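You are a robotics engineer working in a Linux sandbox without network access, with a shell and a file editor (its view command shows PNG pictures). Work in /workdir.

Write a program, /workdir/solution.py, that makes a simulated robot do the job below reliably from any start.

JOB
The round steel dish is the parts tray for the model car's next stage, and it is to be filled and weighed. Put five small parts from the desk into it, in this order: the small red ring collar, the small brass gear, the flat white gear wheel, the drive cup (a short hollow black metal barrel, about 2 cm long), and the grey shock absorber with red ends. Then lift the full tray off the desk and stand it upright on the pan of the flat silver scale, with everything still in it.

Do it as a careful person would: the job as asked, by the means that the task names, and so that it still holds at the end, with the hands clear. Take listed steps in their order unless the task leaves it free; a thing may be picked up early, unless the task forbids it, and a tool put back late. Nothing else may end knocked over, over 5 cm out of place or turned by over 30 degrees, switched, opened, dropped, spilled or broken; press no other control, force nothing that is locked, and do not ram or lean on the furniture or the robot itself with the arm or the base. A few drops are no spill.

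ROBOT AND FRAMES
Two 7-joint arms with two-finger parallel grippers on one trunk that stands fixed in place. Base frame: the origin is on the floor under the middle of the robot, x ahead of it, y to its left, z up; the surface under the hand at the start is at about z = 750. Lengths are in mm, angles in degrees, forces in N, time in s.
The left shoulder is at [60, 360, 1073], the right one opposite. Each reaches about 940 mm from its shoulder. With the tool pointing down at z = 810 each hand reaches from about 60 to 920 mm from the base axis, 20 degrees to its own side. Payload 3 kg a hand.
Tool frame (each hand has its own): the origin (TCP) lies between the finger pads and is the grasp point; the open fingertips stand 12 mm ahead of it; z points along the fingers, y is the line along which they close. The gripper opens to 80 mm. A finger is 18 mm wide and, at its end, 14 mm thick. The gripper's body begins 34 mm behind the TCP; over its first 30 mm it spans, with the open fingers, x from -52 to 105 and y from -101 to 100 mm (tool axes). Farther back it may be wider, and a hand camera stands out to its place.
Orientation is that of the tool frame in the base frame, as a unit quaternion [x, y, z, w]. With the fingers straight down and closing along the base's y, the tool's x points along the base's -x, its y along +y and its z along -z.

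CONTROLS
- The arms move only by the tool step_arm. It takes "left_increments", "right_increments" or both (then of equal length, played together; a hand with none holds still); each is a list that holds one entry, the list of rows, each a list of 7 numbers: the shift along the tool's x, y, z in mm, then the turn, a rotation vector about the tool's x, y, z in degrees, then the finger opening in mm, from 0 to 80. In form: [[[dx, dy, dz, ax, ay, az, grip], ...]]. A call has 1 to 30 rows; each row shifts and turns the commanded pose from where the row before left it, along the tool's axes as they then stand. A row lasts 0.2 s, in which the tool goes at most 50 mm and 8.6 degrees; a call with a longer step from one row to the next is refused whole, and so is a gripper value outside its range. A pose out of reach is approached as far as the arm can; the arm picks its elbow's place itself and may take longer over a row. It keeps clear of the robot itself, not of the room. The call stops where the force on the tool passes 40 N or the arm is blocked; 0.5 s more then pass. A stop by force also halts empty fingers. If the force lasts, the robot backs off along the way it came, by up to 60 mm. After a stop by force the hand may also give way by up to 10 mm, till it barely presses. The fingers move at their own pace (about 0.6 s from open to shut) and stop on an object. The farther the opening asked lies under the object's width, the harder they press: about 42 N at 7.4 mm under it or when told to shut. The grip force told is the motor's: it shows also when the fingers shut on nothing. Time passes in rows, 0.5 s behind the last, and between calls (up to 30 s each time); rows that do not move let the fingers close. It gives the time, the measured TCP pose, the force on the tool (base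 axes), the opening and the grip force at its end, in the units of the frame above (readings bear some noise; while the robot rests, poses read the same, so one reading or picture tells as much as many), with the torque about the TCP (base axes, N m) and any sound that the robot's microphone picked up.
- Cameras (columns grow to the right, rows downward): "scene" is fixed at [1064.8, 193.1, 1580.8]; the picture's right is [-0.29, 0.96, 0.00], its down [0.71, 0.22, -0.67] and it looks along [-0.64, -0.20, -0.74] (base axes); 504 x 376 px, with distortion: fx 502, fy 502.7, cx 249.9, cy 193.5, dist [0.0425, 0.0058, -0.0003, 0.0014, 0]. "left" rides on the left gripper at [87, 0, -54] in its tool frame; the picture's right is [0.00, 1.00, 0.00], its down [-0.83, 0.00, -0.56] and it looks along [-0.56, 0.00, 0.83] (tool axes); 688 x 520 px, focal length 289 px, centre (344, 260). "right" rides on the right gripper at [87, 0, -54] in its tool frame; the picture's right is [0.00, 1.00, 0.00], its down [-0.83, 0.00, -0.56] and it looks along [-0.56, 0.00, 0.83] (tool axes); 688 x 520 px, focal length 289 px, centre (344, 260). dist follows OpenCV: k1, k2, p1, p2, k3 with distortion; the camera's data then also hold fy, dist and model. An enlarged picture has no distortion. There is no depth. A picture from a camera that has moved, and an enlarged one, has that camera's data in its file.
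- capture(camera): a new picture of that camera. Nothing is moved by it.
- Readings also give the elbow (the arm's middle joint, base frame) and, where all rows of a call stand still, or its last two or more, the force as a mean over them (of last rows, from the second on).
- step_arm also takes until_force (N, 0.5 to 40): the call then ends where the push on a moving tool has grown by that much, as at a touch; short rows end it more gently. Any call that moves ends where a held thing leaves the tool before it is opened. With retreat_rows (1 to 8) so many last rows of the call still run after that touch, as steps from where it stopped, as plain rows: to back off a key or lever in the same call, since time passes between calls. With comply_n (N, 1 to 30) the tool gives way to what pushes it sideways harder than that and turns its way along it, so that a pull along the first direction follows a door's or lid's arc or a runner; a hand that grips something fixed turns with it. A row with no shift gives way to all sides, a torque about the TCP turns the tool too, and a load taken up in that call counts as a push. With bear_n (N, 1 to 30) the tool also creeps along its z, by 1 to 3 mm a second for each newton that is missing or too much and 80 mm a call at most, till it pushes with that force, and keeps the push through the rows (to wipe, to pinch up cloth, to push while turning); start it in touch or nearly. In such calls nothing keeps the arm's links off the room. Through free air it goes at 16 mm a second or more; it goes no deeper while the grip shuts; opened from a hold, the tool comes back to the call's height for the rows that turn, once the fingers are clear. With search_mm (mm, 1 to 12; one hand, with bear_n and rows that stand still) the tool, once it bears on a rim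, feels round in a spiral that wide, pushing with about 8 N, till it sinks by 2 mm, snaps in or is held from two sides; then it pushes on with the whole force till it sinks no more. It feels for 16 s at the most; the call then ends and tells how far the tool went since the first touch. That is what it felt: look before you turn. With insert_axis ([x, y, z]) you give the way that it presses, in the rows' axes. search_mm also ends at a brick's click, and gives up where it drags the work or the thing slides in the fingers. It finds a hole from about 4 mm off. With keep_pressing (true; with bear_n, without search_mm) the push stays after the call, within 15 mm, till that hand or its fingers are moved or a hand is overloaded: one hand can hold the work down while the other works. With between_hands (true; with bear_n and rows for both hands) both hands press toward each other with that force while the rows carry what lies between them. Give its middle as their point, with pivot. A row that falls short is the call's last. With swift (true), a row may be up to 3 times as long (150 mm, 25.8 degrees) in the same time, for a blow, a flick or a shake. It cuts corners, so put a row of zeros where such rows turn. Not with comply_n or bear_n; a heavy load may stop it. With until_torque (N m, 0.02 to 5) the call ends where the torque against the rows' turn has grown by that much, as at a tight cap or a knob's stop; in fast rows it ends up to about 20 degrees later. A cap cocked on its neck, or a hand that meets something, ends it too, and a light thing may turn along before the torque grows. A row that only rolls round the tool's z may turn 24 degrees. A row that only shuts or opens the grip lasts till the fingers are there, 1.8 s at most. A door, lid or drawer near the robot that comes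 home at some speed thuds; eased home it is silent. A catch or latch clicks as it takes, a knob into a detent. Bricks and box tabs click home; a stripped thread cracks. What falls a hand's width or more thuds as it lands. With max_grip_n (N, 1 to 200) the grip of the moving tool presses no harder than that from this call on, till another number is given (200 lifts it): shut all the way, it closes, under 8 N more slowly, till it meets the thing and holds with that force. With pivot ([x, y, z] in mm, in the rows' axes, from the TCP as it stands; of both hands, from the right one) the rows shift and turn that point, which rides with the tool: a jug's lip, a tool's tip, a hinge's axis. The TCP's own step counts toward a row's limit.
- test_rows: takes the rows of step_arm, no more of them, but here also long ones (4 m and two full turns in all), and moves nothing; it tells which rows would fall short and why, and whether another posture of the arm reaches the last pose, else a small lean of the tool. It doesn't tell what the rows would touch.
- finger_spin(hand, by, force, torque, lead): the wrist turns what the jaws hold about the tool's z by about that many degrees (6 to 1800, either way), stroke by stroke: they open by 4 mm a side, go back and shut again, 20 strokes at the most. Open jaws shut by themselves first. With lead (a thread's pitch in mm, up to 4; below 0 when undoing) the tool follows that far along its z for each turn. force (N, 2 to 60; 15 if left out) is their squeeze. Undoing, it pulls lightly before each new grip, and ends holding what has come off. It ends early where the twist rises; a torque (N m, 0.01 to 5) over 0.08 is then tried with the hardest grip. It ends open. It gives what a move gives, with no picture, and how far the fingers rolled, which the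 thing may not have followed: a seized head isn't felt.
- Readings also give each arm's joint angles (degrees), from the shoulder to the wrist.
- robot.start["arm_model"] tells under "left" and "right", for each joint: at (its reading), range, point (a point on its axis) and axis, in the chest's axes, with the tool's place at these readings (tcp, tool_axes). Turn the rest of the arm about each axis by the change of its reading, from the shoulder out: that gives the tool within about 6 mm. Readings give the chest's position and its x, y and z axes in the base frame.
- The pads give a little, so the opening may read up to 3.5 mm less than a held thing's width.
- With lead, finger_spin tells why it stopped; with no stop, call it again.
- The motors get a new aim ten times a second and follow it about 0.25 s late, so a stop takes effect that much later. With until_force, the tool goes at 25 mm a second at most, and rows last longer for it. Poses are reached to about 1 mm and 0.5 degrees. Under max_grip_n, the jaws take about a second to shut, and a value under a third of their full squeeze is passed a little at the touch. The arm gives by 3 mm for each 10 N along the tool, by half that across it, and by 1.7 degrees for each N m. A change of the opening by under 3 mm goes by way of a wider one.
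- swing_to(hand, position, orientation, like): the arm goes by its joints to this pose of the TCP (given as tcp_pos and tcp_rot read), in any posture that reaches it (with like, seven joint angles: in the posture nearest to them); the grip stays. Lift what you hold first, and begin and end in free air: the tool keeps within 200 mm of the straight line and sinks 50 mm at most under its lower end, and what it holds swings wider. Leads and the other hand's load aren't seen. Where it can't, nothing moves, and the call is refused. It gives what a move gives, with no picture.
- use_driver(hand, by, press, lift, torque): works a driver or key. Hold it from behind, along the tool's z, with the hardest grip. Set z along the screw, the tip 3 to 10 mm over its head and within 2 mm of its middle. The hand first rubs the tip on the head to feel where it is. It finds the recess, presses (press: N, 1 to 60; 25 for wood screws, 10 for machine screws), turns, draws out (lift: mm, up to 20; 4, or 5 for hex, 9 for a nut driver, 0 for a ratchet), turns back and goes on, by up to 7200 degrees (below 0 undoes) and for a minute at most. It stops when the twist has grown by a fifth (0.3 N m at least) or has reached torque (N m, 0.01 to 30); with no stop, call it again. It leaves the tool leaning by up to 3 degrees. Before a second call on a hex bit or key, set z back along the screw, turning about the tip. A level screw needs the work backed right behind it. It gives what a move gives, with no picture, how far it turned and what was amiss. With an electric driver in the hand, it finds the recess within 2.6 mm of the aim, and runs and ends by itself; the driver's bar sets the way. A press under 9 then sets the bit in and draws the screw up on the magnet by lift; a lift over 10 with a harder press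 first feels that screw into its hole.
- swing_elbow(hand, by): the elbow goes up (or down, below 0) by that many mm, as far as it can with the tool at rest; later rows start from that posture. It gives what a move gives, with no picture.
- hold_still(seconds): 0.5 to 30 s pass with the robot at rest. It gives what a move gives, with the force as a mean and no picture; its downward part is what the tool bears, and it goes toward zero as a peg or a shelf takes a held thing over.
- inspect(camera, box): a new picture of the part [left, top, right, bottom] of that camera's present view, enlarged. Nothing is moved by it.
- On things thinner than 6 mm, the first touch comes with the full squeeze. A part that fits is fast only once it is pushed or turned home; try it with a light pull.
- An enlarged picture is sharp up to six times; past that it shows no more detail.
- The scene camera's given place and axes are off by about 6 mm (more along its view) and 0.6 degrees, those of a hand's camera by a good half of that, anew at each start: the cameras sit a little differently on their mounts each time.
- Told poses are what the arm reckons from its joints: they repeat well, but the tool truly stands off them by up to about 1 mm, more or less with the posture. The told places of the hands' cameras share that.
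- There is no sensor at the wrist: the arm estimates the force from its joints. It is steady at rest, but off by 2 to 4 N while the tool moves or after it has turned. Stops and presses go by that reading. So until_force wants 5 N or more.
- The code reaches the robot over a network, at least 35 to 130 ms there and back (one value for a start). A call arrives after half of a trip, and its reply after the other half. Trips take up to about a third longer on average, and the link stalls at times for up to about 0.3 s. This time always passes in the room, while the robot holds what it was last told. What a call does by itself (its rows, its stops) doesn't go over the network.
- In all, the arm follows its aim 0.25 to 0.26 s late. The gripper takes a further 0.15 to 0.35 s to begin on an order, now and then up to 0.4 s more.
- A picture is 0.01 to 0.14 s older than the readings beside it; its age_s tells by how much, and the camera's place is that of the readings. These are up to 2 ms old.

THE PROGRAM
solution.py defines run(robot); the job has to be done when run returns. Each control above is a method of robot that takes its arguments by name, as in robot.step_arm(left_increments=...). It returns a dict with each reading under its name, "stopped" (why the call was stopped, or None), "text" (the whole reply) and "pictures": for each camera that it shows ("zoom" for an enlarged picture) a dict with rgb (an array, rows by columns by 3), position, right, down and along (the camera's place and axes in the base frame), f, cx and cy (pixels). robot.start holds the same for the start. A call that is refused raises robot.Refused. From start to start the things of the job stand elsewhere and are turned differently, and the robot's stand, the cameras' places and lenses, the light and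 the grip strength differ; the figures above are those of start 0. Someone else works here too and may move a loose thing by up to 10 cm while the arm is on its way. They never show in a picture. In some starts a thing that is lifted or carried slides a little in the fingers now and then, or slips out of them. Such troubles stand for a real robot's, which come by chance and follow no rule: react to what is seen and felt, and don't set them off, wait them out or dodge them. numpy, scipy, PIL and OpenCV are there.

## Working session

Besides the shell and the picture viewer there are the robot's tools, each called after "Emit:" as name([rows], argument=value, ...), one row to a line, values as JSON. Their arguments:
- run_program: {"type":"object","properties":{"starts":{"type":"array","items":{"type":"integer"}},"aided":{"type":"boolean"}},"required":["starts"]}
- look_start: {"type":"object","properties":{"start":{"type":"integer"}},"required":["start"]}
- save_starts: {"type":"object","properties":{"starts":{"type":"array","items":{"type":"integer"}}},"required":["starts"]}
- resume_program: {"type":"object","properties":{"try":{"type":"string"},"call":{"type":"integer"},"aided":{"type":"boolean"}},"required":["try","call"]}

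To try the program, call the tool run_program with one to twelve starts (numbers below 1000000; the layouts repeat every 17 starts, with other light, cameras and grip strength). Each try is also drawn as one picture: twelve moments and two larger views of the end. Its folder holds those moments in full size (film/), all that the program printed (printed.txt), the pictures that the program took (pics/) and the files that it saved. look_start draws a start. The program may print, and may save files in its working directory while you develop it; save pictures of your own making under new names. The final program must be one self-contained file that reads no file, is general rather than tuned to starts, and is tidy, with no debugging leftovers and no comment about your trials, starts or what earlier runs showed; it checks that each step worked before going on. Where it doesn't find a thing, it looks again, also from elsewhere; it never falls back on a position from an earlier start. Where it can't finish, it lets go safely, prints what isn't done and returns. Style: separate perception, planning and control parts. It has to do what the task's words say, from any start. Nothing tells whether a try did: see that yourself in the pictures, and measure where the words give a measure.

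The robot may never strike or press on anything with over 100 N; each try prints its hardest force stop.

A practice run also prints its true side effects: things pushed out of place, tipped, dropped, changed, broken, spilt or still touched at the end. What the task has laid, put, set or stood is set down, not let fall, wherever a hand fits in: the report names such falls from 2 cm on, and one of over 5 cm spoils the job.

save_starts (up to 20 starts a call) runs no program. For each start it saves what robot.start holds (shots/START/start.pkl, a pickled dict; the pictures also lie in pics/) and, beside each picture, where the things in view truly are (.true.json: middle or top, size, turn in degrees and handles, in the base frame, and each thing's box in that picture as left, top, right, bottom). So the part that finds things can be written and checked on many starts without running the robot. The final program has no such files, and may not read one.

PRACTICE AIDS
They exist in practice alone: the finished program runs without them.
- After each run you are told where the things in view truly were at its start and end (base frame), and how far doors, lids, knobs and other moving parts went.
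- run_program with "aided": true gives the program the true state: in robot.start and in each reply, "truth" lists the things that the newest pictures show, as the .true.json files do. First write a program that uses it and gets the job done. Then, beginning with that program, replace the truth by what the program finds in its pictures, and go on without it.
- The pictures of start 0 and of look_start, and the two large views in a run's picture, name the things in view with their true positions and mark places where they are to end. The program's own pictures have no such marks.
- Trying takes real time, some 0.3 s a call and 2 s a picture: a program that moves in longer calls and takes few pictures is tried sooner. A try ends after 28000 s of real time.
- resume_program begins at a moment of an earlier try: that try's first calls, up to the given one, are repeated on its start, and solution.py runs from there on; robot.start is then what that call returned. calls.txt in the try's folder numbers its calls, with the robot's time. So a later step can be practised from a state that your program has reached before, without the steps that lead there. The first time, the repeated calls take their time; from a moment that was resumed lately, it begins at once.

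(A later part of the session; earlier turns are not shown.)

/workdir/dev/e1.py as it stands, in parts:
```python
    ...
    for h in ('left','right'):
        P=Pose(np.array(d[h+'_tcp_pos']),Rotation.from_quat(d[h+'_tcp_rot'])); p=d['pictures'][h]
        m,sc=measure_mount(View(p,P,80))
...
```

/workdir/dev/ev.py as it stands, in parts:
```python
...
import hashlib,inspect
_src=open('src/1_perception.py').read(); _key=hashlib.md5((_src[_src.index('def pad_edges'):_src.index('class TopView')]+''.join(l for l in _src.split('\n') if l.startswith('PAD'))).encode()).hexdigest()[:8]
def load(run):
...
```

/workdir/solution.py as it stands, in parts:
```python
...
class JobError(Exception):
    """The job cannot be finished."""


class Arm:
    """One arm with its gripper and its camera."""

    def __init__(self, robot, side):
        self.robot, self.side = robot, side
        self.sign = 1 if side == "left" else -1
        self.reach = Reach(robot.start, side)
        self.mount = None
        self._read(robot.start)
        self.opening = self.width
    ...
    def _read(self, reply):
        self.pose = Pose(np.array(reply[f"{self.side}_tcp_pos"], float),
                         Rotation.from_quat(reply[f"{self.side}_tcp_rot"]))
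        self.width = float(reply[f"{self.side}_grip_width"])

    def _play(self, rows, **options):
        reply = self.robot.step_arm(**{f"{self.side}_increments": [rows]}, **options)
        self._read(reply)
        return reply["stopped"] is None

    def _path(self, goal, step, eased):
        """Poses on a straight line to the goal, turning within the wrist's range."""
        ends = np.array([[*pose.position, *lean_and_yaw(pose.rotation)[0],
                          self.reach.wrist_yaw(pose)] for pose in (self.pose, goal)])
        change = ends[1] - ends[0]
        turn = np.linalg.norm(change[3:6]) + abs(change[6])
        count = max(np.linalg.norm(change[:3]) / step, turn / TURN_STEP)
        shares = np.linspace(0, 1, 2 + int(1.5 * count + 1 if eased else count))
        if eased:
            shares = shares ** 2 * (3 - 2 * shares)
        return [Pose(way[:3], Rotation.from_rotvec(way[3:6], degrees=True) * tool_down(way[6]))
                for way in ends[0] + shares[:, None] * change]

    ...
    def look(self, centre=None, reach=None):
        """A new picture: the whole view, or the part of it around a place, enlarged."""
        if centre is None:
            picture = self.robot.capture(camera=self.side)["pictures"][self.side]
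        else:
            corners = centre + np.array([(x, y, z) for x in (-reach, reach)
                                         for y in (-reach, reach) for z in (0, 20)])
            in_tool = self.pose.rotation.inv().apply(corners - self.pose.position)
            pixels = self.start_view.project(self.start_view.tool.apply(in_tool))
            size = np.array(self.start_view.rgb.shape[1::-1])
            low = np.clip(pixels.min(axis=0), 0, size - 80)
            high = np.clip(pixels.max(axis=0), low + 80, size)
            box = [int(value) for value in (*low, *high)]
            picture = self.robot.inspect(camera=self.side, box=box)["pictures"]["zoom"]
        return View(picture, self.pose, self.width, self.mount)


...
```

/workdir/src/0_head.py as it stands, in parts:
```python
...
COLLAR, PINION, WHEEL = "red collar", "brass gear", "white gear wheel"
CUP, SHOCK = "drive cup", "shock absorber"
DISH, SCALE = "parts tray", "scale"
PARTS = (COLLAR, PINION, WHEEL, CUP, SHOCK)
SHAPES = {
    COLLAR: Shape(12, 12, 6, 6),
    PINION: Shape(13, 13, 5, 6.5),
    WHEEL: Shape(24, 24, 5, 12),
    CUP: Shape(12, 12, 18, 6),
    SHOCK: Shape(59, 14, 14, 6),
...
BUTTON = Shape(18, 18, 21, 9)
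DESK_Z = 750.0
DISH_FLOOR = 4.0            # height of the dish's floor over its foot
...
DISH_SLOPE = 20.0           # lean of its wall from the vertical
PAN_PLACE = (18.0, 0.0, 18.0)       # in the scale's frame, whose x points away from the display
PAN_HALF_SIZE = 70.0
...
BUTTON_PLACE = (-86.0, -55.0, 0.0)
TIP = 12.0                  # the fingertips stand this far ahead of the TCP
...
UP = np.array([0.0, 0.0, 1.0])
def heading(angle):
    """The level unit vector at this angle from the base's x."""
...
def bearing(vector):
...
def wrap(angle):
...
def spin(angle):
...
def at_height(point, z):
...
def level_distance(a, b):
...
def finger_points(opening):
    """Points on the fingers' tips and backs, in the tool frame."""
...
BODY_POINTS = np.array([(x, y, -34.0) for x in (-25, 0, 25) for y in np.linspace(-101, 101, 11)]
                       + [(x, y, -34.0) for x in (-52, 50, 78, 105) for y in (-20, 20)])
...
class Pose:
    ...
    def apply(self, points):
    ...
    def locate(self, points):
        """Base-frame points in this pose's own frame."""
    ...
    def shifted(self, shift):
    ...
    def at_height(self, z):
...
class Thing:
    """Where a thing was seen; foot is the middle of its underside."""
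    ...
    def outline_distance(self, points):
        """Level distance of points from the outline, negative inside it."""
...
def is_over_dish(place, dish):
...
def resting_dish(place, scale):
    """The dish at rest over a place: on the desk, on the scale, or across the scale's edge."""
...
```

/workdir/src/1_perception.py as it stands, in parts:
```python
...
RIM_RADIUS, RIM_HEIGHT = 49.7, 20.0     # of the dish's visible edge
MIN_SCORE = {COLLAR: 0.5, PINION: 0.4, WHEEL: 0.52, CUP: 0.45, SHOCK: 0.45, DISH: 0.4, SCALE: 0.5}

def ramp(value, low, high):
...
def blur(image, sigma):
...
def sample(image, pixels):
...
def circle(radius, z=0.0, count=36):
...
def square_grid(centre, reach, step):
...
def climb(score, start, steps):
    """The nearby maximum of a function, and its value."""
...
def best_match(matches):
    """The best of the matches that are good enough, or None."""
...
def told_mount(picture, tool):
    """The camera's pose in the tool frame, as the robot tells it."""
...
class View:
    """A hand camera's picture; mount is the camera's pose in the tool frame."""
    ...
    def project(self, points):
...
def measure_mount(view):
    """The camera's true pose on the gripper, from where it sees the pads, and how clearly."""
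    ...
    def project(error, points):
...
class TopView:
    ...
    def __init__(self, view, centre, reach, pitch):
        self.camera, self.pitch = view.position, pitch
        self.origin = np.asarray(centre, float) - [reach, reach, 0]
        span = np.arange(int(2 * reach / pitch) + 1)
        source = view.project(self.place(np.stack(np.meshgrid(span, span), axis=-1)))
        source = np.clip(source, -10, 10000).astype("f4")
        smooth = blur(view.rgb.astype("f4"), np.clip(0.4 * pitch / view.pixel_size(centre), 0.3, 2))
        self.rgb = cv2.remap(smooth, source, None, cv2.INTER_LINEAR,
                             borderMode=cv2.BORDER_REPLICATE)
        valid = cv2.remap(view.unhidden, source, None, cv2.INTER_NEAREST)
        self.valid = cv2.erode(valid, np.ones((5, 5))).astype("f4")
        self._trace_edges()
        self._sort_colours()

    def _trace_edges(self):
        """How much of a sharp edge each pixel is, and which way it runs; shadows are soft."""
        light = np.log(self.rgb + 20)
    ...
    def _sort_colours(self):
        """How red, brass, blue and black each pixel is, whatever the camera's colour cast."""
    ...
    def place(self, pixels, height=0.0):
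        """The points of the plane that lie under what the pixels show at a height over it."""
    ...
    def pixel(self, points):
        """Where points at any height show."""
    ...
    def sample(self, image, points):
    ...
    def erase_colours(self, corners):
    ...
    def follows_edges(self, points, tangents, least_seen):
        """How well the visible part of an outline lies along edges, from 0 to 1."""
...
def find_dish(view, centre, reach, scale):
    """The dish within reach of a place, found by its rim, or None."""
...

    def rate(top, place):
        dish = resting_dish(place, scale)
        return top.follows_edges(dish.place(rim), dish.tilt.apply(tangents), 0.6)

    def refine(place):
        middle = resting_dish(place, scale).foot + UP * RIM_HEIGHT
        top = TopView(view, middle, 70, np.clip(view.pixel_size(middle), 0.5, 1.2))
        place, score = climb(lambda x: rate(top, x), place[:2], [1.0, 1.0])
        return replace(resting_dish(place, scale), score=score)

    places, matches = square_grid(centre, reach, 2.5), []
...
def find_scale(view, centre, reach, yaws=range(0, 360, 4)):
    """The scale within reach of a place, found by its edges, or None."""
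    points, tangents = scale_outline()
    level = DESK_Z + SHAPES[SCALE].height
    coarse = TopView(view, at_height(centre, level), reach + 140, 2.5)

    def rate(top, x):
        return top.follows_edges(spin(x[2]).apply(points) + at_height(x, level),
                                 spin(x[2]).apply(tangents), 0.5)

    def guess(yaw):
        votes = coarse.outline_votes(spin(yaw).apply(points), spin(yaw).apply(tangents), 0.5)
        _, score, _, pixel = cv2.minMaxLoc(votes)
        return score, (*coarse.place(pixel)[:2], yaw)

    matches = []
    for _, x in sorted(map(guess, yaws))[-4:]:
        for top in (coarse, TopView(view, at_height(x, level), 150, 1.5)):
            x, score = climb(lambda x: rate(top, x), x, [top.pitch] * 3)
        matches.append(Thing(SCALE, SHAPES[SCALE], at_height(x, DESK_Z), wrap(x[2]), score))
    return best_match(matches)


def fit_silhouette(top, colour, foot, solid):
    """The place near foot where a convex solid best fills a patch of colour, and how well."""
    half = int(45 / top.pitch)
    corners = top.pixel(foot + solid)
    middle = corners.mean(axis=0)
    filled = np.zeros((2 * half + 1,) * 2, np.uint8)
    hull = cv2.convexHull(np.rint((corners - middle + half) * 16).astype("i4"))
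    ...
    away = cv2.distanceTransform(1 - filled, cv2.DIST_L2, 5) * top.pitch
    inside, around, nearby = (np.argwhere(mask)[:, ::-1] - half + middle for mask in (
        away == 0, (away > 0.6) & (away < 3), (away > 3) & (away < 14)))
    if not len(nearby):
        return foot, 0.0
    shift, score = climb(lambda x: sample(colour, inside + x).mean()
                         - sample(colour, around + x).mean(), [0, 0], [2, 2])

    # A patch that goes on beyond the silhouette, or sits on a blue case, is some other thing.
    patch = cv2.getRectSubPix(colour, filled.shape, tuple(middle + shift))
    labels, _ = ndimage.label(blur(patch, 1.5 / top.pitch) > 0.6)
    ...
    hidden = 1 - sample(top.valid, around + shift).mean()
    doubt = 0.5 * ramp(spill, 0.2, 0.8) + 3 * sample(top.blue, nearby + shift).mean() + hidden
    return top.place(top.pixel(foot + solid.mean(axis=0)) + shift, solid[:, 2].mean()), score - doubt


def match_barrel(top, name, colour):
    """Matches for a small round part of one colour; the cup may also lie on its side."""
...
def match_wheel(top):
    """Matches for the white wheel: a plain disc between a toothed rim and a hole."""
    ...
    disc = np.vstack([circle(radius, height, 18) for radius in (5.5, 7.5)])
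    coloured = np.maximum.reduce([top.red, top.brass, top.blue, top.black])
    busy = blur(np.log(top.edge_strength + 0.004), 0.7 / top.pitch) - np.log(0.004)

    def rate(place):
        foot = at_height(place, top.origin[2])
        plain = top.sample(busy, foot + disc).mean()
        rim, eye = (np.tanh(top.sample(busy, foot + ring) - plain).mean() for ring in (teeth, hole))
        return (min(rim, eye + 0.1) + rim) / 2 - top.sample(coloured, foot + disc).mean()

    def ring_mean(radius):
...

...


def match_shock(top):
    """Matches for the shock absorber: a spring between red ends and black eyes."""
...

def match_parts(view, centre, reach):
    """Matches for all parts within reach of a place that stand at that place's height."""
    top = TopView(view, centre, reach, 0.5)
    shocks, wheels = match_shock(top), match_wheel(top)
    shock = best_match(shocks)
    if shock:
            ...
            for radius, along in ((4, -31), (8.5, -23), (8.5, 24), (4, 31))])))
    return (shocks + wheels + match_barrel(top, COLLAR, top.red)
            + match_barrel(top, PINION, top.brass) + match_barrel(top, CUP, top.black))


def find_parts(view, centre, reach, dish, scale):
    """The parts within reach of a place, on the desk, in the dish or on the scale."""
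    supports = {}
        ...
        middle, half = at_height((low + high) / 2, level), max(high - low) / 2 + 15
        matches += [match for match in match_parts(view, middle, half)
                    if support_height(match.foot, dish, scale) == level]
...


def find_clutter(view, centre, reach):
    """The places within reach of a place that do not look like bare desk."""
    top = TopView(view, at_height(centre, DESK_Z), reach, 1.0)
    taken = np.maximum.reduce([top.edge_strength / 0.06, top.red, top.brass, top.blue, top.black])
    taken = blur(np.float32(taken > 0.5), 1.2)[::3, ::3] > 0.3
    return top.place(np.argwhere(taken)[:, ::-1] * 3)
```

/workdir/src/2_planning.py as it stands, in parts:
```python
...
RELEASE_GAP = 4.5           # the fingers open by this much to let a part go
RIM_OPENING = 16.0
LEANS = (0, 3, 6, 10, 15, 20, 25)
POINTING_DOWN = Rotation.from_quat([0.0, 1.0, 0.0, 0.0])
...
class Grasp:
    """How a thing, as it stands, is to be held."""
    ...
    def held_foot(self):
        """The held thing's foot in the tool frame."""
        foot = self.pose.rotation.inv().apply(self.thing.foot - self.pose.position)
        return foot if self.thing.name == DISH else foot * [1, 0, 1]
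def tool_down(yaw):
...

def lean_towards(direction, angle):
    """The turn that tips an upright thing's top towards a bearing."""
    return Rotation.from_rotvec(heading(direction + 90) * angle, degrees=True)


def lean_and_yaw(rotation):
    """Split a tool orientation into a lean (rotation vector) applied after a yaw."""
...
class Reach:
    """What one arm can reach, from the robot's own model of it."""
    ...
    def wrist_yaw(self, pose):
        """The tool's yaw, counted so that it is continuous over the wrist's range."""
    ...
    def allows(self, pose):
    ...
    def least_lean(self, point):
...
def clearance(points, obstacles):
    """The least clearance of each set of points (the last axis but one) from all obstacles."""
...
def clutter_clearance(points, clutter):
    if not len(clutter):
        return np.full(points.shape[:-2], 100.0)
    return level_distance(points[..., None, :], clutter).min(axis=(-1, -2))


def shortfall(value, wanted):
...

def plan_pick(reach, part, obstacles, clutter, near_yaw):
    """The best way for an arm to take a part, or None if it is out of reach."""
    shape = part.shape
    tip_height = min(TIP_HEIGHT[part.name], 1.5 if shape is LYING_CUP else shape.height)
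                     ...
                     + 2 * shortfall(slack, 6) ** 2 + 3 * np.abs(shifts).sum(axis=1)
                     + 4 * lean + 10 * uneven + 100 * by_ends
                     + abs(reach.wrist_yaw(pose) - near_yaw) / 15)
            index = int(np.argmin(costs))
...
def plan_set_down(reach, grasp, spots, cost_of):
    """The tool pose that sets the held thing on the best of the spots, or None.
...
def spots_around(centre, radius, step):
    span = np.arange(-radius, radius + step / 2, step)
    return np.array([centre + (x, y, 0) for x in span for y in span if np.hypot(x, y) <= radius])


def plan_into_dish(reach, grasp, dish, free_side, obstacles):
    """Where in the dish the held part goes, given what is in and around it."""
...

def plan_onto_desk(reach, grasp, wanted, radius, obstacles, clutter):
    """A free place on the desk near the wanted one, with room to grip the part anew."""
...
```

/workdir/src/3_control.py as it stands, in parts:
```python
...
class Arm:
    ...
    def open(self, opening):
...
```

View /workdir/view/a5.png

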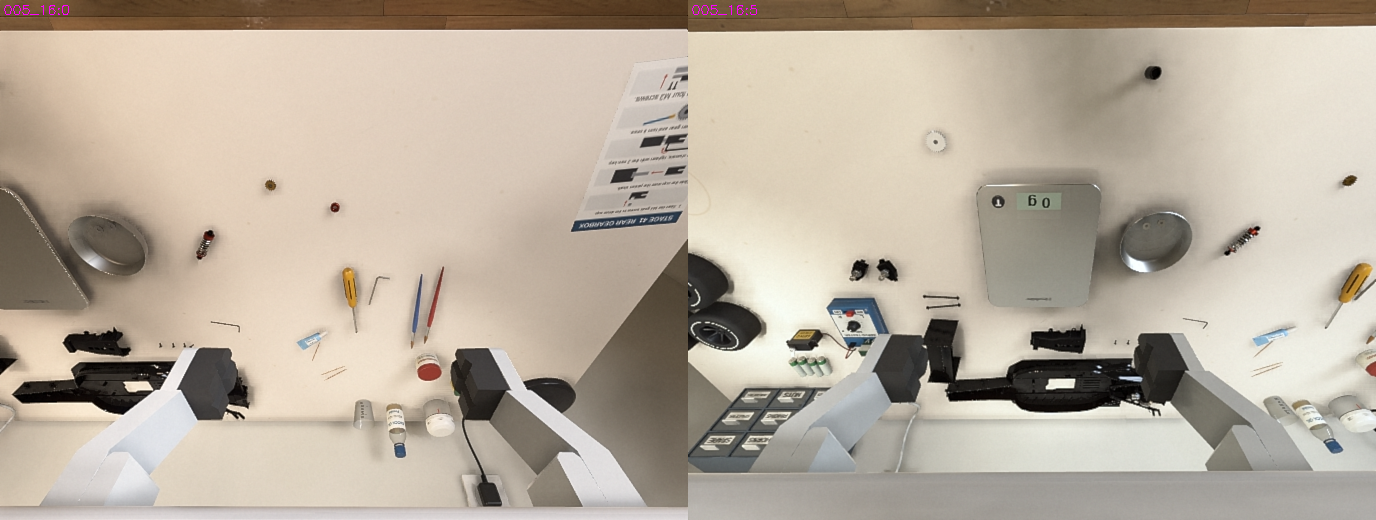

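```bash
cd /workdir && python3 - <<'EOF'
s=open('src/1_perception.py').read()
def rep(a,b):
    global s
    assert a in s,a
    s=s.replace(a,b)
rep('''        self._trace_edges()
        self._sort_colours()
''','''        self._trace_edges()
        self._sort_colours()
        self.coloured = np.maximum.reduce([self.red, self.brass, self.blue, self.black])
        self.busy = np.maximum(self.coloured, ramp(self.edge_strength, 0.015, 0.045))
''')
rep('''    taken = np.maximum.reduce([top.edge_strength / 0.06, top.red, top.brass, top.blue, top.black])
    taken = blur(np.float32(taken > 0.5), 1.2)[::3, ::3] > 0.3
    return top.place(np.argwhere(taken)[:, ::-1] * 3)
''','''    return top.place(np.argwhere(blur(top.busy, 1.2)[::3, ::3] > 0.4)[:, ::-1] * 3)
''')
rep('''    def rate(top, place):
        dish = resting_dish(place, scale)
        return top.follows_edges(dish.place(rim), dish.tilt.apply(tangents), 0.6)
''','''    def rate(top, place, nearer=0.0):
        dish = resting_dish(place, scale)
        points = dish.place(rim)
        points = points + (top.camera - points.mean(axis=0)) * nearer / 100
        return top.follows_edges(points, dish.tilt.apply(tangents), 0.6) - (nearer / 8) ** 2
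''')
rep('''        place, score = climb(lambda x: rate(top, x), place[:2], [1.0, 1.0])
        return replace(resting_dish(place, scale), score=score)
''','''        x, score = climb(lambda x: rate(top, x[:2], x[2]), [*place[:2], 0], [1, 1, 1])
        dish = resting_dish(x[:2], scale)
        crowded = top.sample(top.busy, dish.place(circle(RIM_RADIUS + 9, RIM_HEIGHT))).mean()
        return replace(dish, score=score - 0.5 * crowded)
''')
rep('''        matches.append(Thing(SCALE, SHAPES[SCALE], at_height(x, DESK_Z), wrap(x[2]), score))
''','''        scale = Thing(SCALE, SHAPES[SCALE], at_height(x, DESK_Z), wrap(x[2]))
        crowded = top.sample(top.busy, scale.place(circle(PAN_HALF_SIZE) + PAN_PLACE)).mean()
        matches.append(replace(scale, score=score - 0.7 * crowded))
''')
rep('''    inside, around, nearby = (np.argwhere(mask)[:, ::-1] - half + middle for mask in (
        away == 0, (away > 0.6) & (away < 3), (away > 3) & (away < 14)))
    if not len(nearby):
        return foot, 0.0
''','''    inside, around = (np.argwhere(mask)[:, ::-1] - half + middle
                      for mask in (away == 0, (away > 0.6) & (away < 3)))
''')
rep("    # A patch that goes on beyond the silhouette, or sits on a blue case, is some other thing.\n","    # A patch that goes on beyond the silhouette belongs to some larger thing.\n")
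rep('''    doubt = 0.5 * ramp(spill, 0.2, 0.8) + 3 * sample(top.blue, nearby + shift).mean() + hidden
    return top.place(top.pixel(foot + solid.mean(axis=0)) + shift, solid[:, 2].mean()), score - doubt
''','''    foot = top.place(top.pixel(foot + solid.mean(axis=0)) + shift, solid[:, 2].mean())
    return foot, score - 0.5 * ramp(spill, 0.2, 0.8) - hidden
''')
rep('''    coloured = np.maximum.reduce([top.red, top.brass, top.blue, top.black])
    busy = blur(np.log(top.edge_strength + 0.004), 0.7 / top.pitch) - np.log(0.004)
''','''    texture = blur(np.log1p(top.edge_strength / 0.0015), 0.7 / top.pitch)
''')
rep('''        plain = top.sample(busy, foot + disc).mean()
        rim, eye = (np.tanh(top.sample(busy, foot + ring) - plain).mean() for ring in (teeth, hole))
        return (min(rim, eye + 0.1) + rim) / 2 - top.sample(coloured, foot + disc).mean()
''','''        plain = top.sample(texture, foot + disc)
        rim, eye = (np.sort(np.tanh(top.sample(texture, foot + ring) - plain.mean()))
                    for ring in (teeth, hole))
        return ((rim.mean() + min(rim[:18].mean(), eye[:6].mean())) / 2
                - top.sample(top.coloured, foot + disc).mean())
''')
rep('''def match_parts(view, centre, reach):''','''def match_parts(view, centre, reach, scale):''')
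rep('''    shocks, wheels = match_shock(top), match_wheel(top)
''','''    if scale:
        top.erase_colours(scale.place(circle(BUTTON.width / 2 + 4, BUTTON.height) + BUTTON_PLACE))
    shocks = match_shock(top)
''')
rep('''    return (shocks + wheels + match_barrel(top, COLLAR, top.red)
            + match_barrel(top, PINION, top.brass) + match_barrel(top, CUP, top.black))
''','''    matches = (shocks + match_wheel(top) + match_barrel(top, COLLAR, top.red)
               + match_barrel(top, PINION, top.brass) + match_barrel(top, CUP, top.black))

    # What sits on a blue case is a knob or a switch.
    cased = cv2.blur(top.blue, (int(70 / top.pitch),) * 2)
    return [replace(match, score=match.score - 3 * top.sample(cased, match.foot[None])[0])
            for match in matches]
''')
rep("match_parts(view, middle, half)","match_parts(view, middle, half, scale)")
rep("SHOCK: 0.45","SHOCK: 0.55")
open('src/1_perception.py','w').write(s)
EOF
(python3 dev/e2.py dish runs/005* ; python3 dev/e2.py scale runs/005*) & python3 dev/e2.py parts runs/005* > /tmp/p.txt; wait; grep -v "^brass\|^red" /tmp/p.txt
```

```text
parts tra desk 75 med 0.85 sd [0.9 0.7 0. ] max [2.4 2.2 0. ] low 0.70 005_15:25 0.71 005_15:18 0.72 005_16:21
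parts tra far 12 med 0.70 sd [2.3 2.  0. ] max [5.5 3.4 0. ] low 0.56 005_15:0 0.64 005_16:0 0.65 005_11:0
parts tra raised 6 med 0.81 sd [0.9 0.7 0. ] max [1.3 1.2 0. ] low 0.74 005_3:36 0.78 005_15:29 0.79 005_7:29
FALSE parts tray 0.55 005_16:5:808,-535,750  | 0.52 005_15:5:904,-540,750  | 0.45 005_16:0:944,492,750  | 0.44 005_5:5:857,-492,750  |
0.4619741209091679 s per call
scale desk 6 med 0.75 sd [1.  0.9 0.6] max [1.6 1.3 1.1] low 0.65 005_5:27 0.73 005_11:27 0.75 005_3:34
scale far 6 med 0.64 sd [1.7 1.2 0.3] max [2.5 2.2 0.6] low 0.57 005_15:5 0.60 005_5:5 0.60 005_3:5
FALSE scale 0.54 005_15:5:969,-515,750  | 0.51 005_16:0:498,692,750  | 0.21 005_16:5:882,-443,750  | 0.13 005_3:29:837,-27,750  |
2.415259499298899 s per call
drive cup desk 8 med 0.94 sd [0.5 0.4 0. ] max [1.1 0.8 0. ] low 0.78 005_5:19 0.89 005_3:19 0.91 005_15:19
drive cup far 7 med 0.92 sd [1.1 1.  0. ] max [2.7 1.7 0. ] low 0.83 005_5:7 0.84 005_7:7 0.90 005_3:1
drive cup raised 27 med 0.78 sd [1.1 0.6 0. ] max [2.1 1.2 0. ] low 0.57 005_5:25 0.63 005_5:24 0.65 005_5:29
shock abs desk 9 med 0.90 sd [2.4 0.7 1.3] max [3.9 1.2 1.8] low 0.72 005_3:24 0.74 005_7:22 0.82 005_15:22
shock abs far 8 med 0.90 sd [2.  1.5 1.1] max [4.2 3.5 1.9] low 0.67 005_3:9 0.78 005_16:1 0.84 005_5:7
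shock abs raised 20 med 0.95 sd [1.3 0.8 1.2] max [2.3 1.7 2.4] low 0.89 005_3:26 0.90 005_7:24 0.91 005_15:29
white gea desk 6 med 0.92 sd [0.7 0.4 0. ] max [1.1 0.7 0. ] low 0.72 005_15:16 0.82 005_16:16 0.91 005_5:16
white gea far 11 med 0.82 sd [1.7 1.3 0. ] max [3.2 2.  0. ] low 0.53 005_7:7 0.72 005_5:1 0.76 005_7:9
white gea raised 32 med 0.97 sd [0.6 0.6 0. ] max [1.3 1.2 0. ] low 0.90 005_15:24 0.92 005_15:21 0.94 005_7:18
FALSE white gear wheel 0.35 005_11:7:494,62,750  | 0.33 005_16:25:627,-23,754 parts tra | 0.33 005_11:6:492,-426,750  | 0.29 005_3:26:741,102,754 parts tra |
FALSE shock absorber 0.49 005_11:25:747,43,754 white gea | 0.41 005_7:24:636,139,754 white gea | 0.41 005_7:25:637,141,754 white gea | 0.36 005_15:24:761,-21,754 drive cup |
FALSE red collar 0.31 005_11:21:689,54,750 shock abs | 0.31 005_11:12:690,54,750 shock abs | 0.27 005_11:15:688,53,750 shock abs | 0.21 005_11:18:689,56,750 shock abs |
FALSE brass gear 0.19 005_16:4:787,314,750  | 0.18 005_16:3:787,314,750  | 0.18 005_11:4:890,362,750  | 0.18 005_5:4:837,362,750  |
FALSE drive cup 0.51 005_15:8:808,-505,750  | 0.48 005_3:8:803,-406,750  | 0.46 005_5:8:754,-454,750  | 0.46 005_11:25:743,3,750 parts tra |
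0.6498178070591342 s per call
```

```bash
cd /workdir && python3 - <<'EOF'
s=open('src/1_perception.py').read()
def rep(a,b):
    global s
    assert a in s,a
    s=s.replace(a,b)
rep('''        return replace(dish, score=score - 0.5 * crowded)
''','''        painted = top.sample(top.blue + top.brass, dish.place(rim * [0.7, 0.7, 1])).mean()
        return replace(dish, score=score - 0.5 * crowded - painted)
''')
rep('''        crowded = top.sample(top.busy, scale.place(circle(PAN_HALF_SIZE) + PAN_PLACE)).mean()
        matches.append(replace(scale, score=score - 0.7 * crowded))
''','''        on_button, beside_button = (
            top.sample(top.black, scale.place(circle(radius, BUTTON.height) + BUTTON_PLACE)).mean()
            for radius in (6, 15))
        button = ramp(on_button - beside_button, 0.0, 0.25)
        matches.append(replace(scale, score=0.8 * score + 0.2 * button))
''')
rep("WHEEL: 0.52, CUP: 0.45","WHEEL: 0.48, CUP: 0.53")
rep("DISH: 0.4, SCALE: 0.5","DISH: 0.45, SCALE: 0.55")
open('src/1_perception.py','w').write(s)

s=open('src/2_planning.py').read()
rep('''def lean_towards(direction, angle):
    """The turn that tips an upright thing's top towards a bearing."""
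    return Rotation.from_rotvec(heading(direction + 90) * angle, degrees=True)


''','')
rep("foot = self.pose.rotation.inv().apply(self.thing.foot - self.pose.position)","foot = self.pose.locate(self.thing.foot)")
rep('''    if not len(clutter):
        return np.full(points.shape[:-2], 100.0)
    return level_distance(points[..., None, :], clutter).min(axis=(-1, -2))
''','''    return clutter.query(points[..., :2], distance_upper_bound=100)[0].min(axis=-1)
''')
rep('''def plan_pick(reach, part, obstacles, clutter, near_yaw):
    """The best way for an arm to take a part, or None if it is out of reach."""
''','''def repeats(pose, failures):
    """How many grasps much like this one have failed."""
    across = pose.rotation.apply([0, 1, 0])
    return sum(level_distance(pose.position, failure.position) < 20
               and abs(across @ failure.rotation.apply([0, 1, 0])) > 0.9 for failure in failures)


def plan_view(reach, mount, point, height, near_yaw):
    """A pose with the tool pointing down whose camera sees a point from that height."""
    def option(turn, ahead):
        rotation = tool_down(near_yaw + turn)
        camera = point + (UP - heading(near_yaw + turn) * ahead) * height
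        pose = Pose(camera - rotation.apply(mount.position), rotation)
        return abs(turn) + 400 * ahead + 1000 * (not reach.allows(pose)), pose

    options = itertools.product(range(-180, 180, 20), np.arange(0.25, 1.3, 0.1))
    return min(itertools.starmap(option, options), key=lambda option: option[0])[1]


def plan_pick(reach, part, obstacles, clutter, failures, near_yaw):
    """The best way for an arm to take a part, or None if it is out of reach."""
''')
rep("+ 4 * lean + 10 * uneven + 100 * by_ends\n","+ 4 * lean + 10 * uneven + 100 * by_ends + 40 * repeats(pose, failures)\n")
rep('''    span = np.arange(-radius, radius + step / 2, step)
    return np.array([centre + (x, y, 0) for x in span for y in span if np.hypot(x, y) <= radius])
''','''    spots = square_grid(centre, radius, step)
    return spots[level_distance(spots, centre) <= radius]
''')
a=s.index('def plan_onto_desk')
s=s[:a]+'''def free_spot(wanted, shape, obstacles, clutter):
    """A place on the desk near the wanted one, with room to grip a thing there."""
    spots = spots_around(at_height(wanted, DESK_Z), 150, 10)
    room = np.minimum(clearance(spots[:, None], obstacles),
                      clutter_clearance(spots[:, None], clutter))
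    costs = level_distance(spots, wanted) + shortfall(room, shape.length / 2 + 30) ** 2
    return spots[np.argmin(costs)]


def plan_onto_desk(reach, grasp, spot, obstacles):
    return plan_set_down(reach, grasp, spot[None], lambda spots, part, gripper:
                         20 * shortfall(clearance(gripper, obstacles), 6) ** 2)


def is_on_pan(dish, scale):
    offset = spin(-scale.yaw).apply(dish.foot - scale.place(PAN_PLACE))
    return np.abs(offset).max() < PAN_HALF_SIZE - dish.shape.width / 2


def rim_pose(dish, side, lean, turn):
    """The tool pose with the pads on both faces of the dish's wall at a bearing."""
    rotation = dish.tilt * lean_towards(side, lean) * tool_down(side + turn)
    wall = dish.place(heading(side) * 47.0 + UP * 15.0)
    return Pose(wall - rotation.apply(UP) * 5.5, rotation)


def plan_dish_landing(reach, grasp, target):
    """The tool pose that stands the held dish level on the target, or None."""
    dish = grasp.thing
    side = bearing(dish.tilt.inv().apply(grasp.pose.position - dish.foot))
    turn = lean_and_yaw(dish.tilt.inv() * grasp.pose.rotation)[1] - side
    poses = (rim_pose(Thing(DISH, dish.shape, target), side + swing, DISH_SLOPE, turn)
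             for swing in sorted(range(-120, 121, 10), key=abs))
    return next(filter(reach.allows, poses), None)


def plan_rim_grasp(reach, dish, target, obstacles, failures):
    """The best pinch on the rim from which an arm also reaches the target, or None."""
    points = np.vstack([finger_points(RIM_OPENING), BODY_POINTS])
    best = None
    for side, lean, turn in itertools.product(range(0, 360, 10), (20, 17, 14), (-90, 90)):
        pose = rim_pose(dish, side, lean, turn)
        if not reach.allows(pose):
            continue
        room = clearance(pose.apply(points), obstacles)
        outward = reach.outward(dish.foot)
        cost = (4 * shortfall(room, 6) ** 2 + shortfall(room, 12) + 2 * (DISH_SLOPE - lean)
                + 40 * repeats(pose, failures) + abs(wrap(side - outward - 180)) / 10
                + abs(reach.wrist_yaw(pose) - outward - reach.roll_middle) / 60)
        if best and best.cost < cost:
            continue
        grasp = Grasp(dish, pose, RIM_OPENING, RIM_THICKNESS, 0.0, cost)
        landing = plan_dish_landing(reach, grasp, target)
        if landing:
            cost += abs(reach.wrist_yaw(landing) - reach.wrist_yaw(pose)) / 4
            if best is None or cost < best.cost:
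                best = replace(grasp, cost=cost)
    return best


'''
rep("RIM_OPENING = 16.0\n","RIM_OPENING, RIM_THICKNESS = 16.0, 4.5\n")
open('src/2_planning.py','w').write(s)
EOF
cat > src/3_control.py <<'EOF'
# ======================================================================================
# Control
# ======================================================================================

FAST, GENTLE, STEADY, SLOW, CREEP = 42.0, 20.0, 12.0, 4.0, 1.3      # mm in a row, at most
TURN_STEP = 8.0
MAX_ROWS = 30
TOUCH_FORCE = 6.0
FULL_GRIP, SOFT_GRIP = 200, 6
EMPTY_WIDTH = 0.8           # shut fingers that read less hold nothing
LOOK_HEIGHT = 70.0          # of the TCP over a part, for the last look at it
CARRY_MARGIN = 10.0         # a carried part passes this far over the tallest thing
DISH_CARRY_Z = DESK_Z + 36
HANDOVER = np.array([560.0, 0.0, DESK_Z])       # both hands reach the desk around here
MAX_ATTEMPTS = 8            # at each step

# The middles of the stretches of desk that the left and the right hand look over. Later
# rounds are for things that earlier ones did not find.
SURVEY_ROUNDS = [((640, 300), (640, -230)), ((560, 480), (600, 0)), ((720, 130), (700, -400))]


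class JobError(Exception):
    """The job cannot be finished."""


class Arm:
    """One arm with its gripper and its camera."""

    def __init__(self, robot, side):
        self.robot, self.side = robot, side
        self.reach = Reach(robot.start, side)
        sign = 1 if side == "left" else -1
        self.rest = Pose(np.array([400.0, sign * 540.0, DESK_Z + 280]), tool_down(-sign * 55))
        self._read(robot.start)
        self.opening = 80.0
        self.lens = robot.start["pictures"][side]
        self.mount, self.mount_scores = told_mount(self.lens, self.pose), [0.5]

    def _read(self, reply):
        self.pose = Pose(np.array(reply[f"{self.side}_tcp_pos"], float),
                         Rotation.from_quat(reply[f"{self.side}_tcp_rot"]))
        self.width = float(reply[f"{self.side}_grip_width"])

    @property
    def yaw(self):
        return self.reach.wrist_yaw(self.pose)

    @property
    def is_holding(self):
        return self.opening == 0 and self.width > EMPTY_WIDTH

    def is_at(self, pose, tolerance=5.0):
        turn = (self.pose.rotation.inv() * pose.rotation).magnitude()
        return (np.linalg.norm(self.pose.position - pose.position) < tolerance
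                and np.degrees(turn) < tolerance)

    def height_over(self, pose):
        return self.pose.position[2] - pose.position[2]

    def _line(self, start, goal, step, eased=False):
        """Poses on a straight line to the goal, turning within the wrist's range."""
        ends = np.array([[*pose.position, *lean_and_yaw(pose.rotation)[0],
                          self.reach.wrist_yaw(pose)] for pose in (start, goal)])
        change = ends[1] - ends[0]
        turn = np.linalg.norm(change[3:6]) + abs(change[6])
        count = max(np.linalg.norm(change[:3]) / step, turn / TURN_STEP)
        shares = np.linspace(0, 1, 2 + int(1.5 * count + 1 if eased else count))[1:]
        if eased:
            shares = shares ** 2 * (3 - 2 * shares)
        return [Pose(way[:3], Rotation.from_rotvec(way[3:6], degrees=True) * tool_down(way[6]))
                for way in ends[0] + shares[:, None] * change]

    def _follow(self, path, **options):
        """Go through poses, one in each row; False if something stopped the move."""
        rows = [[*map(float, a.locate(b.position)),
                 *map(float, (a.rotation.inv() * b.rotation).as_rotvec(degrees=True)),
                 float(self.opening)] for a, b in zip([self.pose] + path, path)]
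        for first in range(0, len(rows), MAX_ROWS):
            increments = {f"{self.side}_increments": [rows[first:first + MAX_ROWS]]}
            reply = self.robot.step_arm(**increments, **options)
            self._read(reply)
            if reply["stopped"]:
                return False
        return True

    def move(self, goal, step=FAST):
        """Go straight to a pose; False if the tool did not get there."""
        if not self._follow(self._line(self.pose, goal, step, eased=True)) and self.opening == 0:
            self._follow([self.pose] * 3)       # fingers that lost their load need time to shut
        return self.is_at(goal)

    def feel(self, goal, beyond=0.0):
        """Go slowly to a pose and that far below it, till the tool touches; True if it did."""
        way = goal.position - self.pose.position
        near = goal.shifted(-way * 5 / max(np.linalg.norm(way), 5))
        path = (self._line(self.pose, near, SLOW)
                + self._line(near, goal.shifted(-UP * beyond), CREEP))
        return not self._follow(path, until_force=TOUCH_FORCE)

    def rise(self, z):
        if self.pose.position[2] < z - 3:
            self.move(self.pose.at_height(z), GENTLE)

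    def travel(self, goal, opening=80.0):
        """Take the empty hand to a pose in free air; False if it did not get there."""
        self.rise(min(DESK_Z + LOOK_HEIGHT, goal.position[2]))
        if self.is_at(goal, 2.0) and self.opening == opening:
            return True
        self.opening = opening
        return self.move(goal) or self.move(goal, GENTLE)

    def park(self):
        self.travel(self.rest)

    def open(self, opening):
        self.opening = min(opening, 80.0)
        self._follow([self.pose], max_grip_n=FULL_GRIP)

    def shut(self, force=FULL_GRIP):
        self.opening = 0.0
        self._follow([self.pose] * 2, max_grip_n=force)

    def let_go(self, opening):
        """Open the fingers and draw them back along their length."""
        self.open(opening)
        self.move(self.pose.shifted(-30 * self.pose.rotation.apply(UP)), STEADY)

    def _capture(self):
        return self.robot.capture(camera=self.side)["pictures"][self.side]

    def _calibrate(self):
        """Measure how the camera sits, unless that is known well enough."""
        if self.width > 75 and max(self.mount_scores) < 0.85 and len(self.mount_scores) < 5:
            mount, score = measure_mount(View(self._capture(), self.pose, self.width, self.mount))
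            if score > max(self.mount_scores):
                self.mount = mount
            self.mount_scores.append(score)

    def take_stand(self, pose):
        """Take the open hand to a pose to look from; False if it did not get there."""
        arrived = self.travel(pose)
        self._calibrate()
        return arrived

    def look(self, centre=None, reach=None):
        """A new picture: the whole view, or the part of it around a place, enlarged."""
        if centre is None:
            return View(self._capture(), self.pose, self.width, self.mount)
        corners = centre + np.array(list(itertools.product((-reach, reach), (-reach, reach), (0, 20))))
        pixels = View(self.lens, self.pose, self.width, self.mount).project(corners)
        size = np.array(self.lens["rgb"].shape[1::-1])
        low = np.clip(pixels.min(axis=0), 0, size - 80)
        high = np.clip(pixels.max(axis=0), low + 80, size)
        reply = self.robot.inspect(camera=self.side, box=[int(edge) for edge in (*low, *high)])
        return View(reply["pictures"]["zoom"], self.pose, self.width, self.mount)


class Desk:
    """What is known of the things on the desk."""

    def __init__(self):
        self.things = {}
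        self.clutter = KDTree(np.zeros((0, 2)))

    @property
    def dish(self):
        return self.things.get(DISH)

    @property
    def scale(self):
        return self.things.get(SCALE)

    def is_packed(self, name):
        return name in self.things and is_over_dish(self.things[name].foot, self.dish)

    def obstacles(self, *but):
        button = Thing("tare button", BUTTON, self.scale.place(BUTTON_PLACE))
        return [thing for thing in self.things.values() if thing.name not in but] + [button]

    def note(self, thing, lost=False):
        """Record a sighting, unless it is at odds with a part's known place; True if recorded."""
        known = self.things.get(thing.name)
        if known and thing.name == DISH:
            for name in filter(self.is_packed, PARTS):
                part = self.things[name]
                self.things[name] = replace(part, foot=part.foot + thing.foot - known.foot)
        elif known and thing.name in PARTS and not lost:
            if (is_over_dish(thing.foot, self.dish) != self.is_packed(thing.name)
                    or level_distance(thing.foot, known.foot) > 130):
                return False
        self.things[thing.name] = thing
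        return True

    def take_in(self, sights, lost=()):
        """Record the dish and the parts that views show around places; returns their names."""
        seen = set()
        near_dish = [(view, centre, reach) for view, centre, reach in sights if DISH in lost
                     or np.abs(self.dish.foot - centre)[:2].max() < reach]
        dish = best_match(find_dish(*sight, self.scale) for sight in near_dish)
        if dish and self.note(dish):
            seen.add(DISH)
        parts = [part for sight in sights for part in find_parts(*sight, self.dish, self.scale)]
        for name in PARTS:
            part = best_match(part for part in parts if part.name == name)
            if part and self.note(part, name in lost):
                seen.add(name)
        return seen

    def note_clutter(self, sights):
        places = np.vstack([find_clutter(*sight) for sight in sights])
        for thing in self.things.values():
            places = places[thing.outline_distance(places) > 1.3 * thing.shape.height + 8]
        self.clutter = KDTree(np.vstack([self.clutter.data, places[:, :2]]))


class Job:
    """Works through the steps, checking each one."""

    def __init__(self, robot):
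        self.arms = [Arm(robot, "left"), Arm(robot, "right")]
        self.desk = Desk()
        self.failures = []      # tool poses at which a grasp has failed
        self.free_side = 180.0  # the bearing at which the dish's rim is to be gripped

    # ----- looking -----

    def survey(self, wanted):
        """Look over the whole desk from above till the wanted things are found."""
        wanted = set(wanted)
        for middles in SURVEY_ROUNDS:
            sights, scales = [], []
            # A hand that is out at work moves first, to make room for the other.
            for arm, middle in sorted(zip(self.arms, middles), key=lambda x: x[0].is_at(x[0].rest)):
                middle = at_height(middle, DESK_Z)
                arm.take_stand(Pose(middle + (-113, 0, 326), tool_down(0)))
                if SCALE in wanted:
                    scales.append(find_scale(arm.look(), middle, 270))
                for offset in itertools.product((-110, 110), (-135, 135), (0,)):
                    sights.append((arm.look(middle + offset, 170), middle + offset, 150))
            scale = best_match(scales)
            if scale and self.desk.note(scale):
                wanted.remove(SCALE)
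            wanted -= self.desk.take_in(sights, wanted)
            self.desk.note_clutter(sights)
            if not wanted:
                break
        return wanted

    def engage(self, arm):
        """Get the other hand out of this one's way."""
        for other in self.arms:
            if other is not arm:
                other.park()

    def nearest_arm(self, place):
        return min(self.arms, key=lambda arm: level_distance(place, arm.reach.shoulder)
                   + 100 * arm.is_at(arm.rest))

    def look_down(self, arm, place, height, turn=0):
        self.engage(arm)
        arm.take_stand(plan_view(arm.reach, arm.mount, place, height, arm.yaw + turn))

    def observe(self, arm, centre, reach, lost=()):
        return self.desk.take_in([(arm.look(centre, reach + 15), centre, reach)], lost)

    def check_dish(self, arm, names):
        """Look into the dish, if need be from several sides; returns the names not seen there."""
        unseen = {DISH, *names}
        for turn in (0, 80, -160):
            if unseen:
                self.look_down(arm, self.desk.dish.foot, 170 + 50 * (DISH in unseen and turn != 0), turn)
                unseen -= self.observe(arm, self.desk.dish.foot, 150 if DISH in unseen and turn else 60)
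        return unseen

    def check_scale(self):
        scale = self.desk.scale
        arm = self.nearest_arm(scale.foot)
        self.look_down(arm, scale.foot, 300, wrap(arm.reach.outward(scale.foot) - arm.yaw))
        seen = find_scale(arm.look(scale.foot, 230), scale.foot, 120)
        if seen:
            self.desk.note(seen)
        else:
            self.require([SCALE])

    def search(self, arm, name):
        """Look for a thing around its last place, then everywhere; False if it is nowhere."""
        place = self.desk.things[name].foot
        for turn in (0, 90):
            self.look_down(arm, place, 260, turn)
            if name in self.observe(arm, place, 150, [name]):
                return True
        return not self.survey([name])

    def require(self, names):
        missing = self.survey(names)
        if missing:
            raise JobError(f"cannot find the {', the '.join(sorted(missing))}")

    def recover(self, arm, name):
        if not self.search(arm, name):
            raise JobError(f"cannot find the {name} any more")

    # ----- filling the dish -----

    def plan_pick(self, arm, name, near_yaw=None):
        part = self.desk.things[name]
        return plan_pick(arm.reach, part, self.desk.obstacles(name), self.desk.clutter,
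                         self.failures, near_yaw or arm.reach.outward(part.foot))

    def choose_arm(self, name):
        """The arm that takes a part best, if possible one that also reaches the dish."""
        options = []
        for arm in self.arms:
            grasp = self.plan_pick(arm, name)
            if grasp:
                lean = arm.reach.least_lean(self.desk.dish.foot + UP * (DISH_FLOOR + TIP))
                cost = (grasp.cost + (300 if lean is None else 4 * lean) + 3 * arm.is_at(arm.rest)
                        + level_distance(grasp.thing.foot, arm.reach.shoulder) / 50)
                options.append((cost, arm, grasp))
        if not options:
            raise JobError(f"the {name} is out of reach")
        return min(options, key=lambda option: option[0])[1:]

    def approach(self, arm, grasp):
        """Hover over a part till it is seen right under the hand; the final grasp, or None."""
        name = grasp.thing.name
        for _ in range(4):
            foot = grasp.thing.foot
            arm.take_stand(grasp.pose.at_height(foot[2] + LOOK_HEIGHT))
            if name not in self.observe(arm, foot, 55):
                return None
            grasp = self.plan_pick(arm, name, arm.yaw)
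            if grasp is None or arm.is_at(grasp.pose.at_height(foot[2] + LOOK_HEIGHT), 20):
                return grasp
        return None

    def pick(self, arm, grasp):
        """Feel for the surface beside a part and grip the part; False if that fails."""
        arm.opening = grasp.opening
        arm.move(grasp.pose.shifted(UP * 28), GENTLE)
        on_surface = grasp.pose.shifted(-UP * grasp.tip_height)
        arm.feel(on_surface, 4)
        if arm.height_over(on_surface) < 2.5:
            arm.move(arm.pose.shifted(UP * grasp.tip_height), SLOW)
            arm.shut(SOFT_GRIP if grasp.by_ends else FULL_GRIP)
            if -(12 if grasp.by_ends else 4) < arm.width - grasp.width < 3:
                return True
        self.failures.append(grasp.pose)
        arm.let_go(grasp.opening)
        return False

    def carry(self, arm, grasp, goal):
        """Take the held part over a pose, just clear of the other things; False if that fails."""
        tallest = max(thing.foot[2] + thing.shape.height for thing in self.desk.obstacles(*PARTS))
        z = tallest + CARRY_MARGIN - goal.rotation.apply(grasp.held_foot)[2]
        arm.rise(z)
        return arm.is_holding and arm.move(goal.at_height(z), GENTLE) and arm.is_holding

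    def carry_into_dish(self, arm, grasp):
        """Bring the held part down on the dish's floor; False if that fails."""
        for _ in range(4):
            dish = self.desk.dish
            goal = plan_into_dish(arm.reach, grasp, dish, self.free_side,
                                  self.desk.obstacles(grasp.thing.name, DISH))
            if goal is None or not self.carry(arm, grasp, goal):
                return False
            seen = (find_dish(arm.look(dish.foot, 75), dish.foot, 20, self.desk.scale)
                    or find_dish(arm.look(), dish.foot, 120, self.desk.scale))
            if seen is None:
                return False
            self.desk.note(seen)
            if level_distance(seen.foot, dish.foot) < 5:
                goal = goal.shifted(seen.foot - dish.foot)
                arm.feel(goal, 8)
                if arm.height_over(goal) < 13:
                    return True
        return False

    def transfer(self, name):
        """One attempt to put a part into the dish, or to where that is easier."""
        arm, grasp = self.choose_arm(name)
        self.engage(arm)
        grasp = self.approach(arm, grasp)
        if grasp is None or not self.pick(arm, grasp):
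            return self.recover(arm, name)
        packed = not grasp.by_ends and self.carry_into_dish(arm, grasp)
        if arm.is_holding and not packed:
            obstacles = self.desk.obstacles(name)
            spot = free_spot(grasp.thing.foot if grasp.by_ends else HANDOVER, grasp.thing.shape,
                             obstacles, self.desk.clutter)
            goal = plan_onto_desk(arm.reach, grasp, spot, obstacles) or grasp.pose
            if self.carry(arm, grasp, goal):
                arm.feel(goal, 8)
            else:
                arm.lower()
        self.desk.things[name] = replace(grasp.thing, foot=self.desk.ground(arm.pose.apply(grasp.held_foot)))
        arm.let_go(grasp.opening if grasp.by_ends else arm.width + RELEASE_GAP)
        unseen = self.check_dish(arm, [name] * packed)
        if DISH in unseen:
            self.recover(arm, DISH)
        if unseen or not packed:
            self.recover(arm, name)
EOF
```

```text
(no output)
```

```bash
cd /workdir && python3 - <<'EOF'
import json,glob,numpy as np
T={}
for f in glob.glob('shots/0/pics/*.true.json'):
    j=json.load(open(f)); j=j['things'] if isinstance(j,dict) and 'things' in j else j
    for t in j: T[t['name'],tuple(t['centre'])]=t
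sc=[t for t in T.values() if t['name']=='parts scale'][0]; print(sc)
for t in sorted(T.values(),key=lambda t:t['centre'][0]):
    if t['foot_top_z'][1]>778 and t['centre'][0]<sc['centre'][0]+260: print(t['name'],(np.array(t['centre'])-sc['centre'])[:2],t['size'],t['foot_top_z'][1]-750)
EOF
```

```text
Traceback (most recent call last):
  File "<stdin>", line 5, in <module>
KeyError: 'centre'
```

```bash
cd /workdir && python3 - <<'EOF'
import json,glob,numpy as np
T={}
for f in glob.glob('shots/0/pics/*.true.json'):
    j=json.load(open(f)); j=j['things'] if isinstance(j,dict) and 'things' in j else j
    for t in j:
        if 'centre' in t: T[t['name'],tuple(t['centre'])]=t
        else: print(str(t)[:150])
sc=[t for t in T.values() if t['name']=='parts scale'][0]; print(sc)
for t in sorted(T.values(),key=lambda t:t['centre'][0]):
    if t.get('foot_top_z',[0,0])[1]>778 and t['centre'][0]<sc['centre'][0]+260: print(t['name'],(np.array(t['centre'])-sc['centre'])[:2],t['size'],t['foot_top_z'][1]-750)
EOF
```

```text
{'name': 'parts scale pan', 'top': [698.0, -170.0, 768.0], 'size': [146.0, 140.0], 'yaw': -90.0}
{'name': 'parts scale pan', 'top': [698.0, -170.0, 768.0], 'size': [146.0, 140.0], 'yaw': -90.0}
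{'name': 'parts scale pan', 'top': [698.0, -170.0, 768.0], 'size': [146.0, 140.0], 'yaw': -90.0}
{'name': 'parts scale', 'centre': [680.0, -170.0, 759.0], 'size': [170.0, 220.0, 18.0], 'yaw': -90.0, 'tilt': 0, 'foot_top_z': [750.0, 768.0], 'box': [0, 234, 54, 314]}
wheel nut [  35. -245.] [8.0, 9.0, 5.0] 32.0
```

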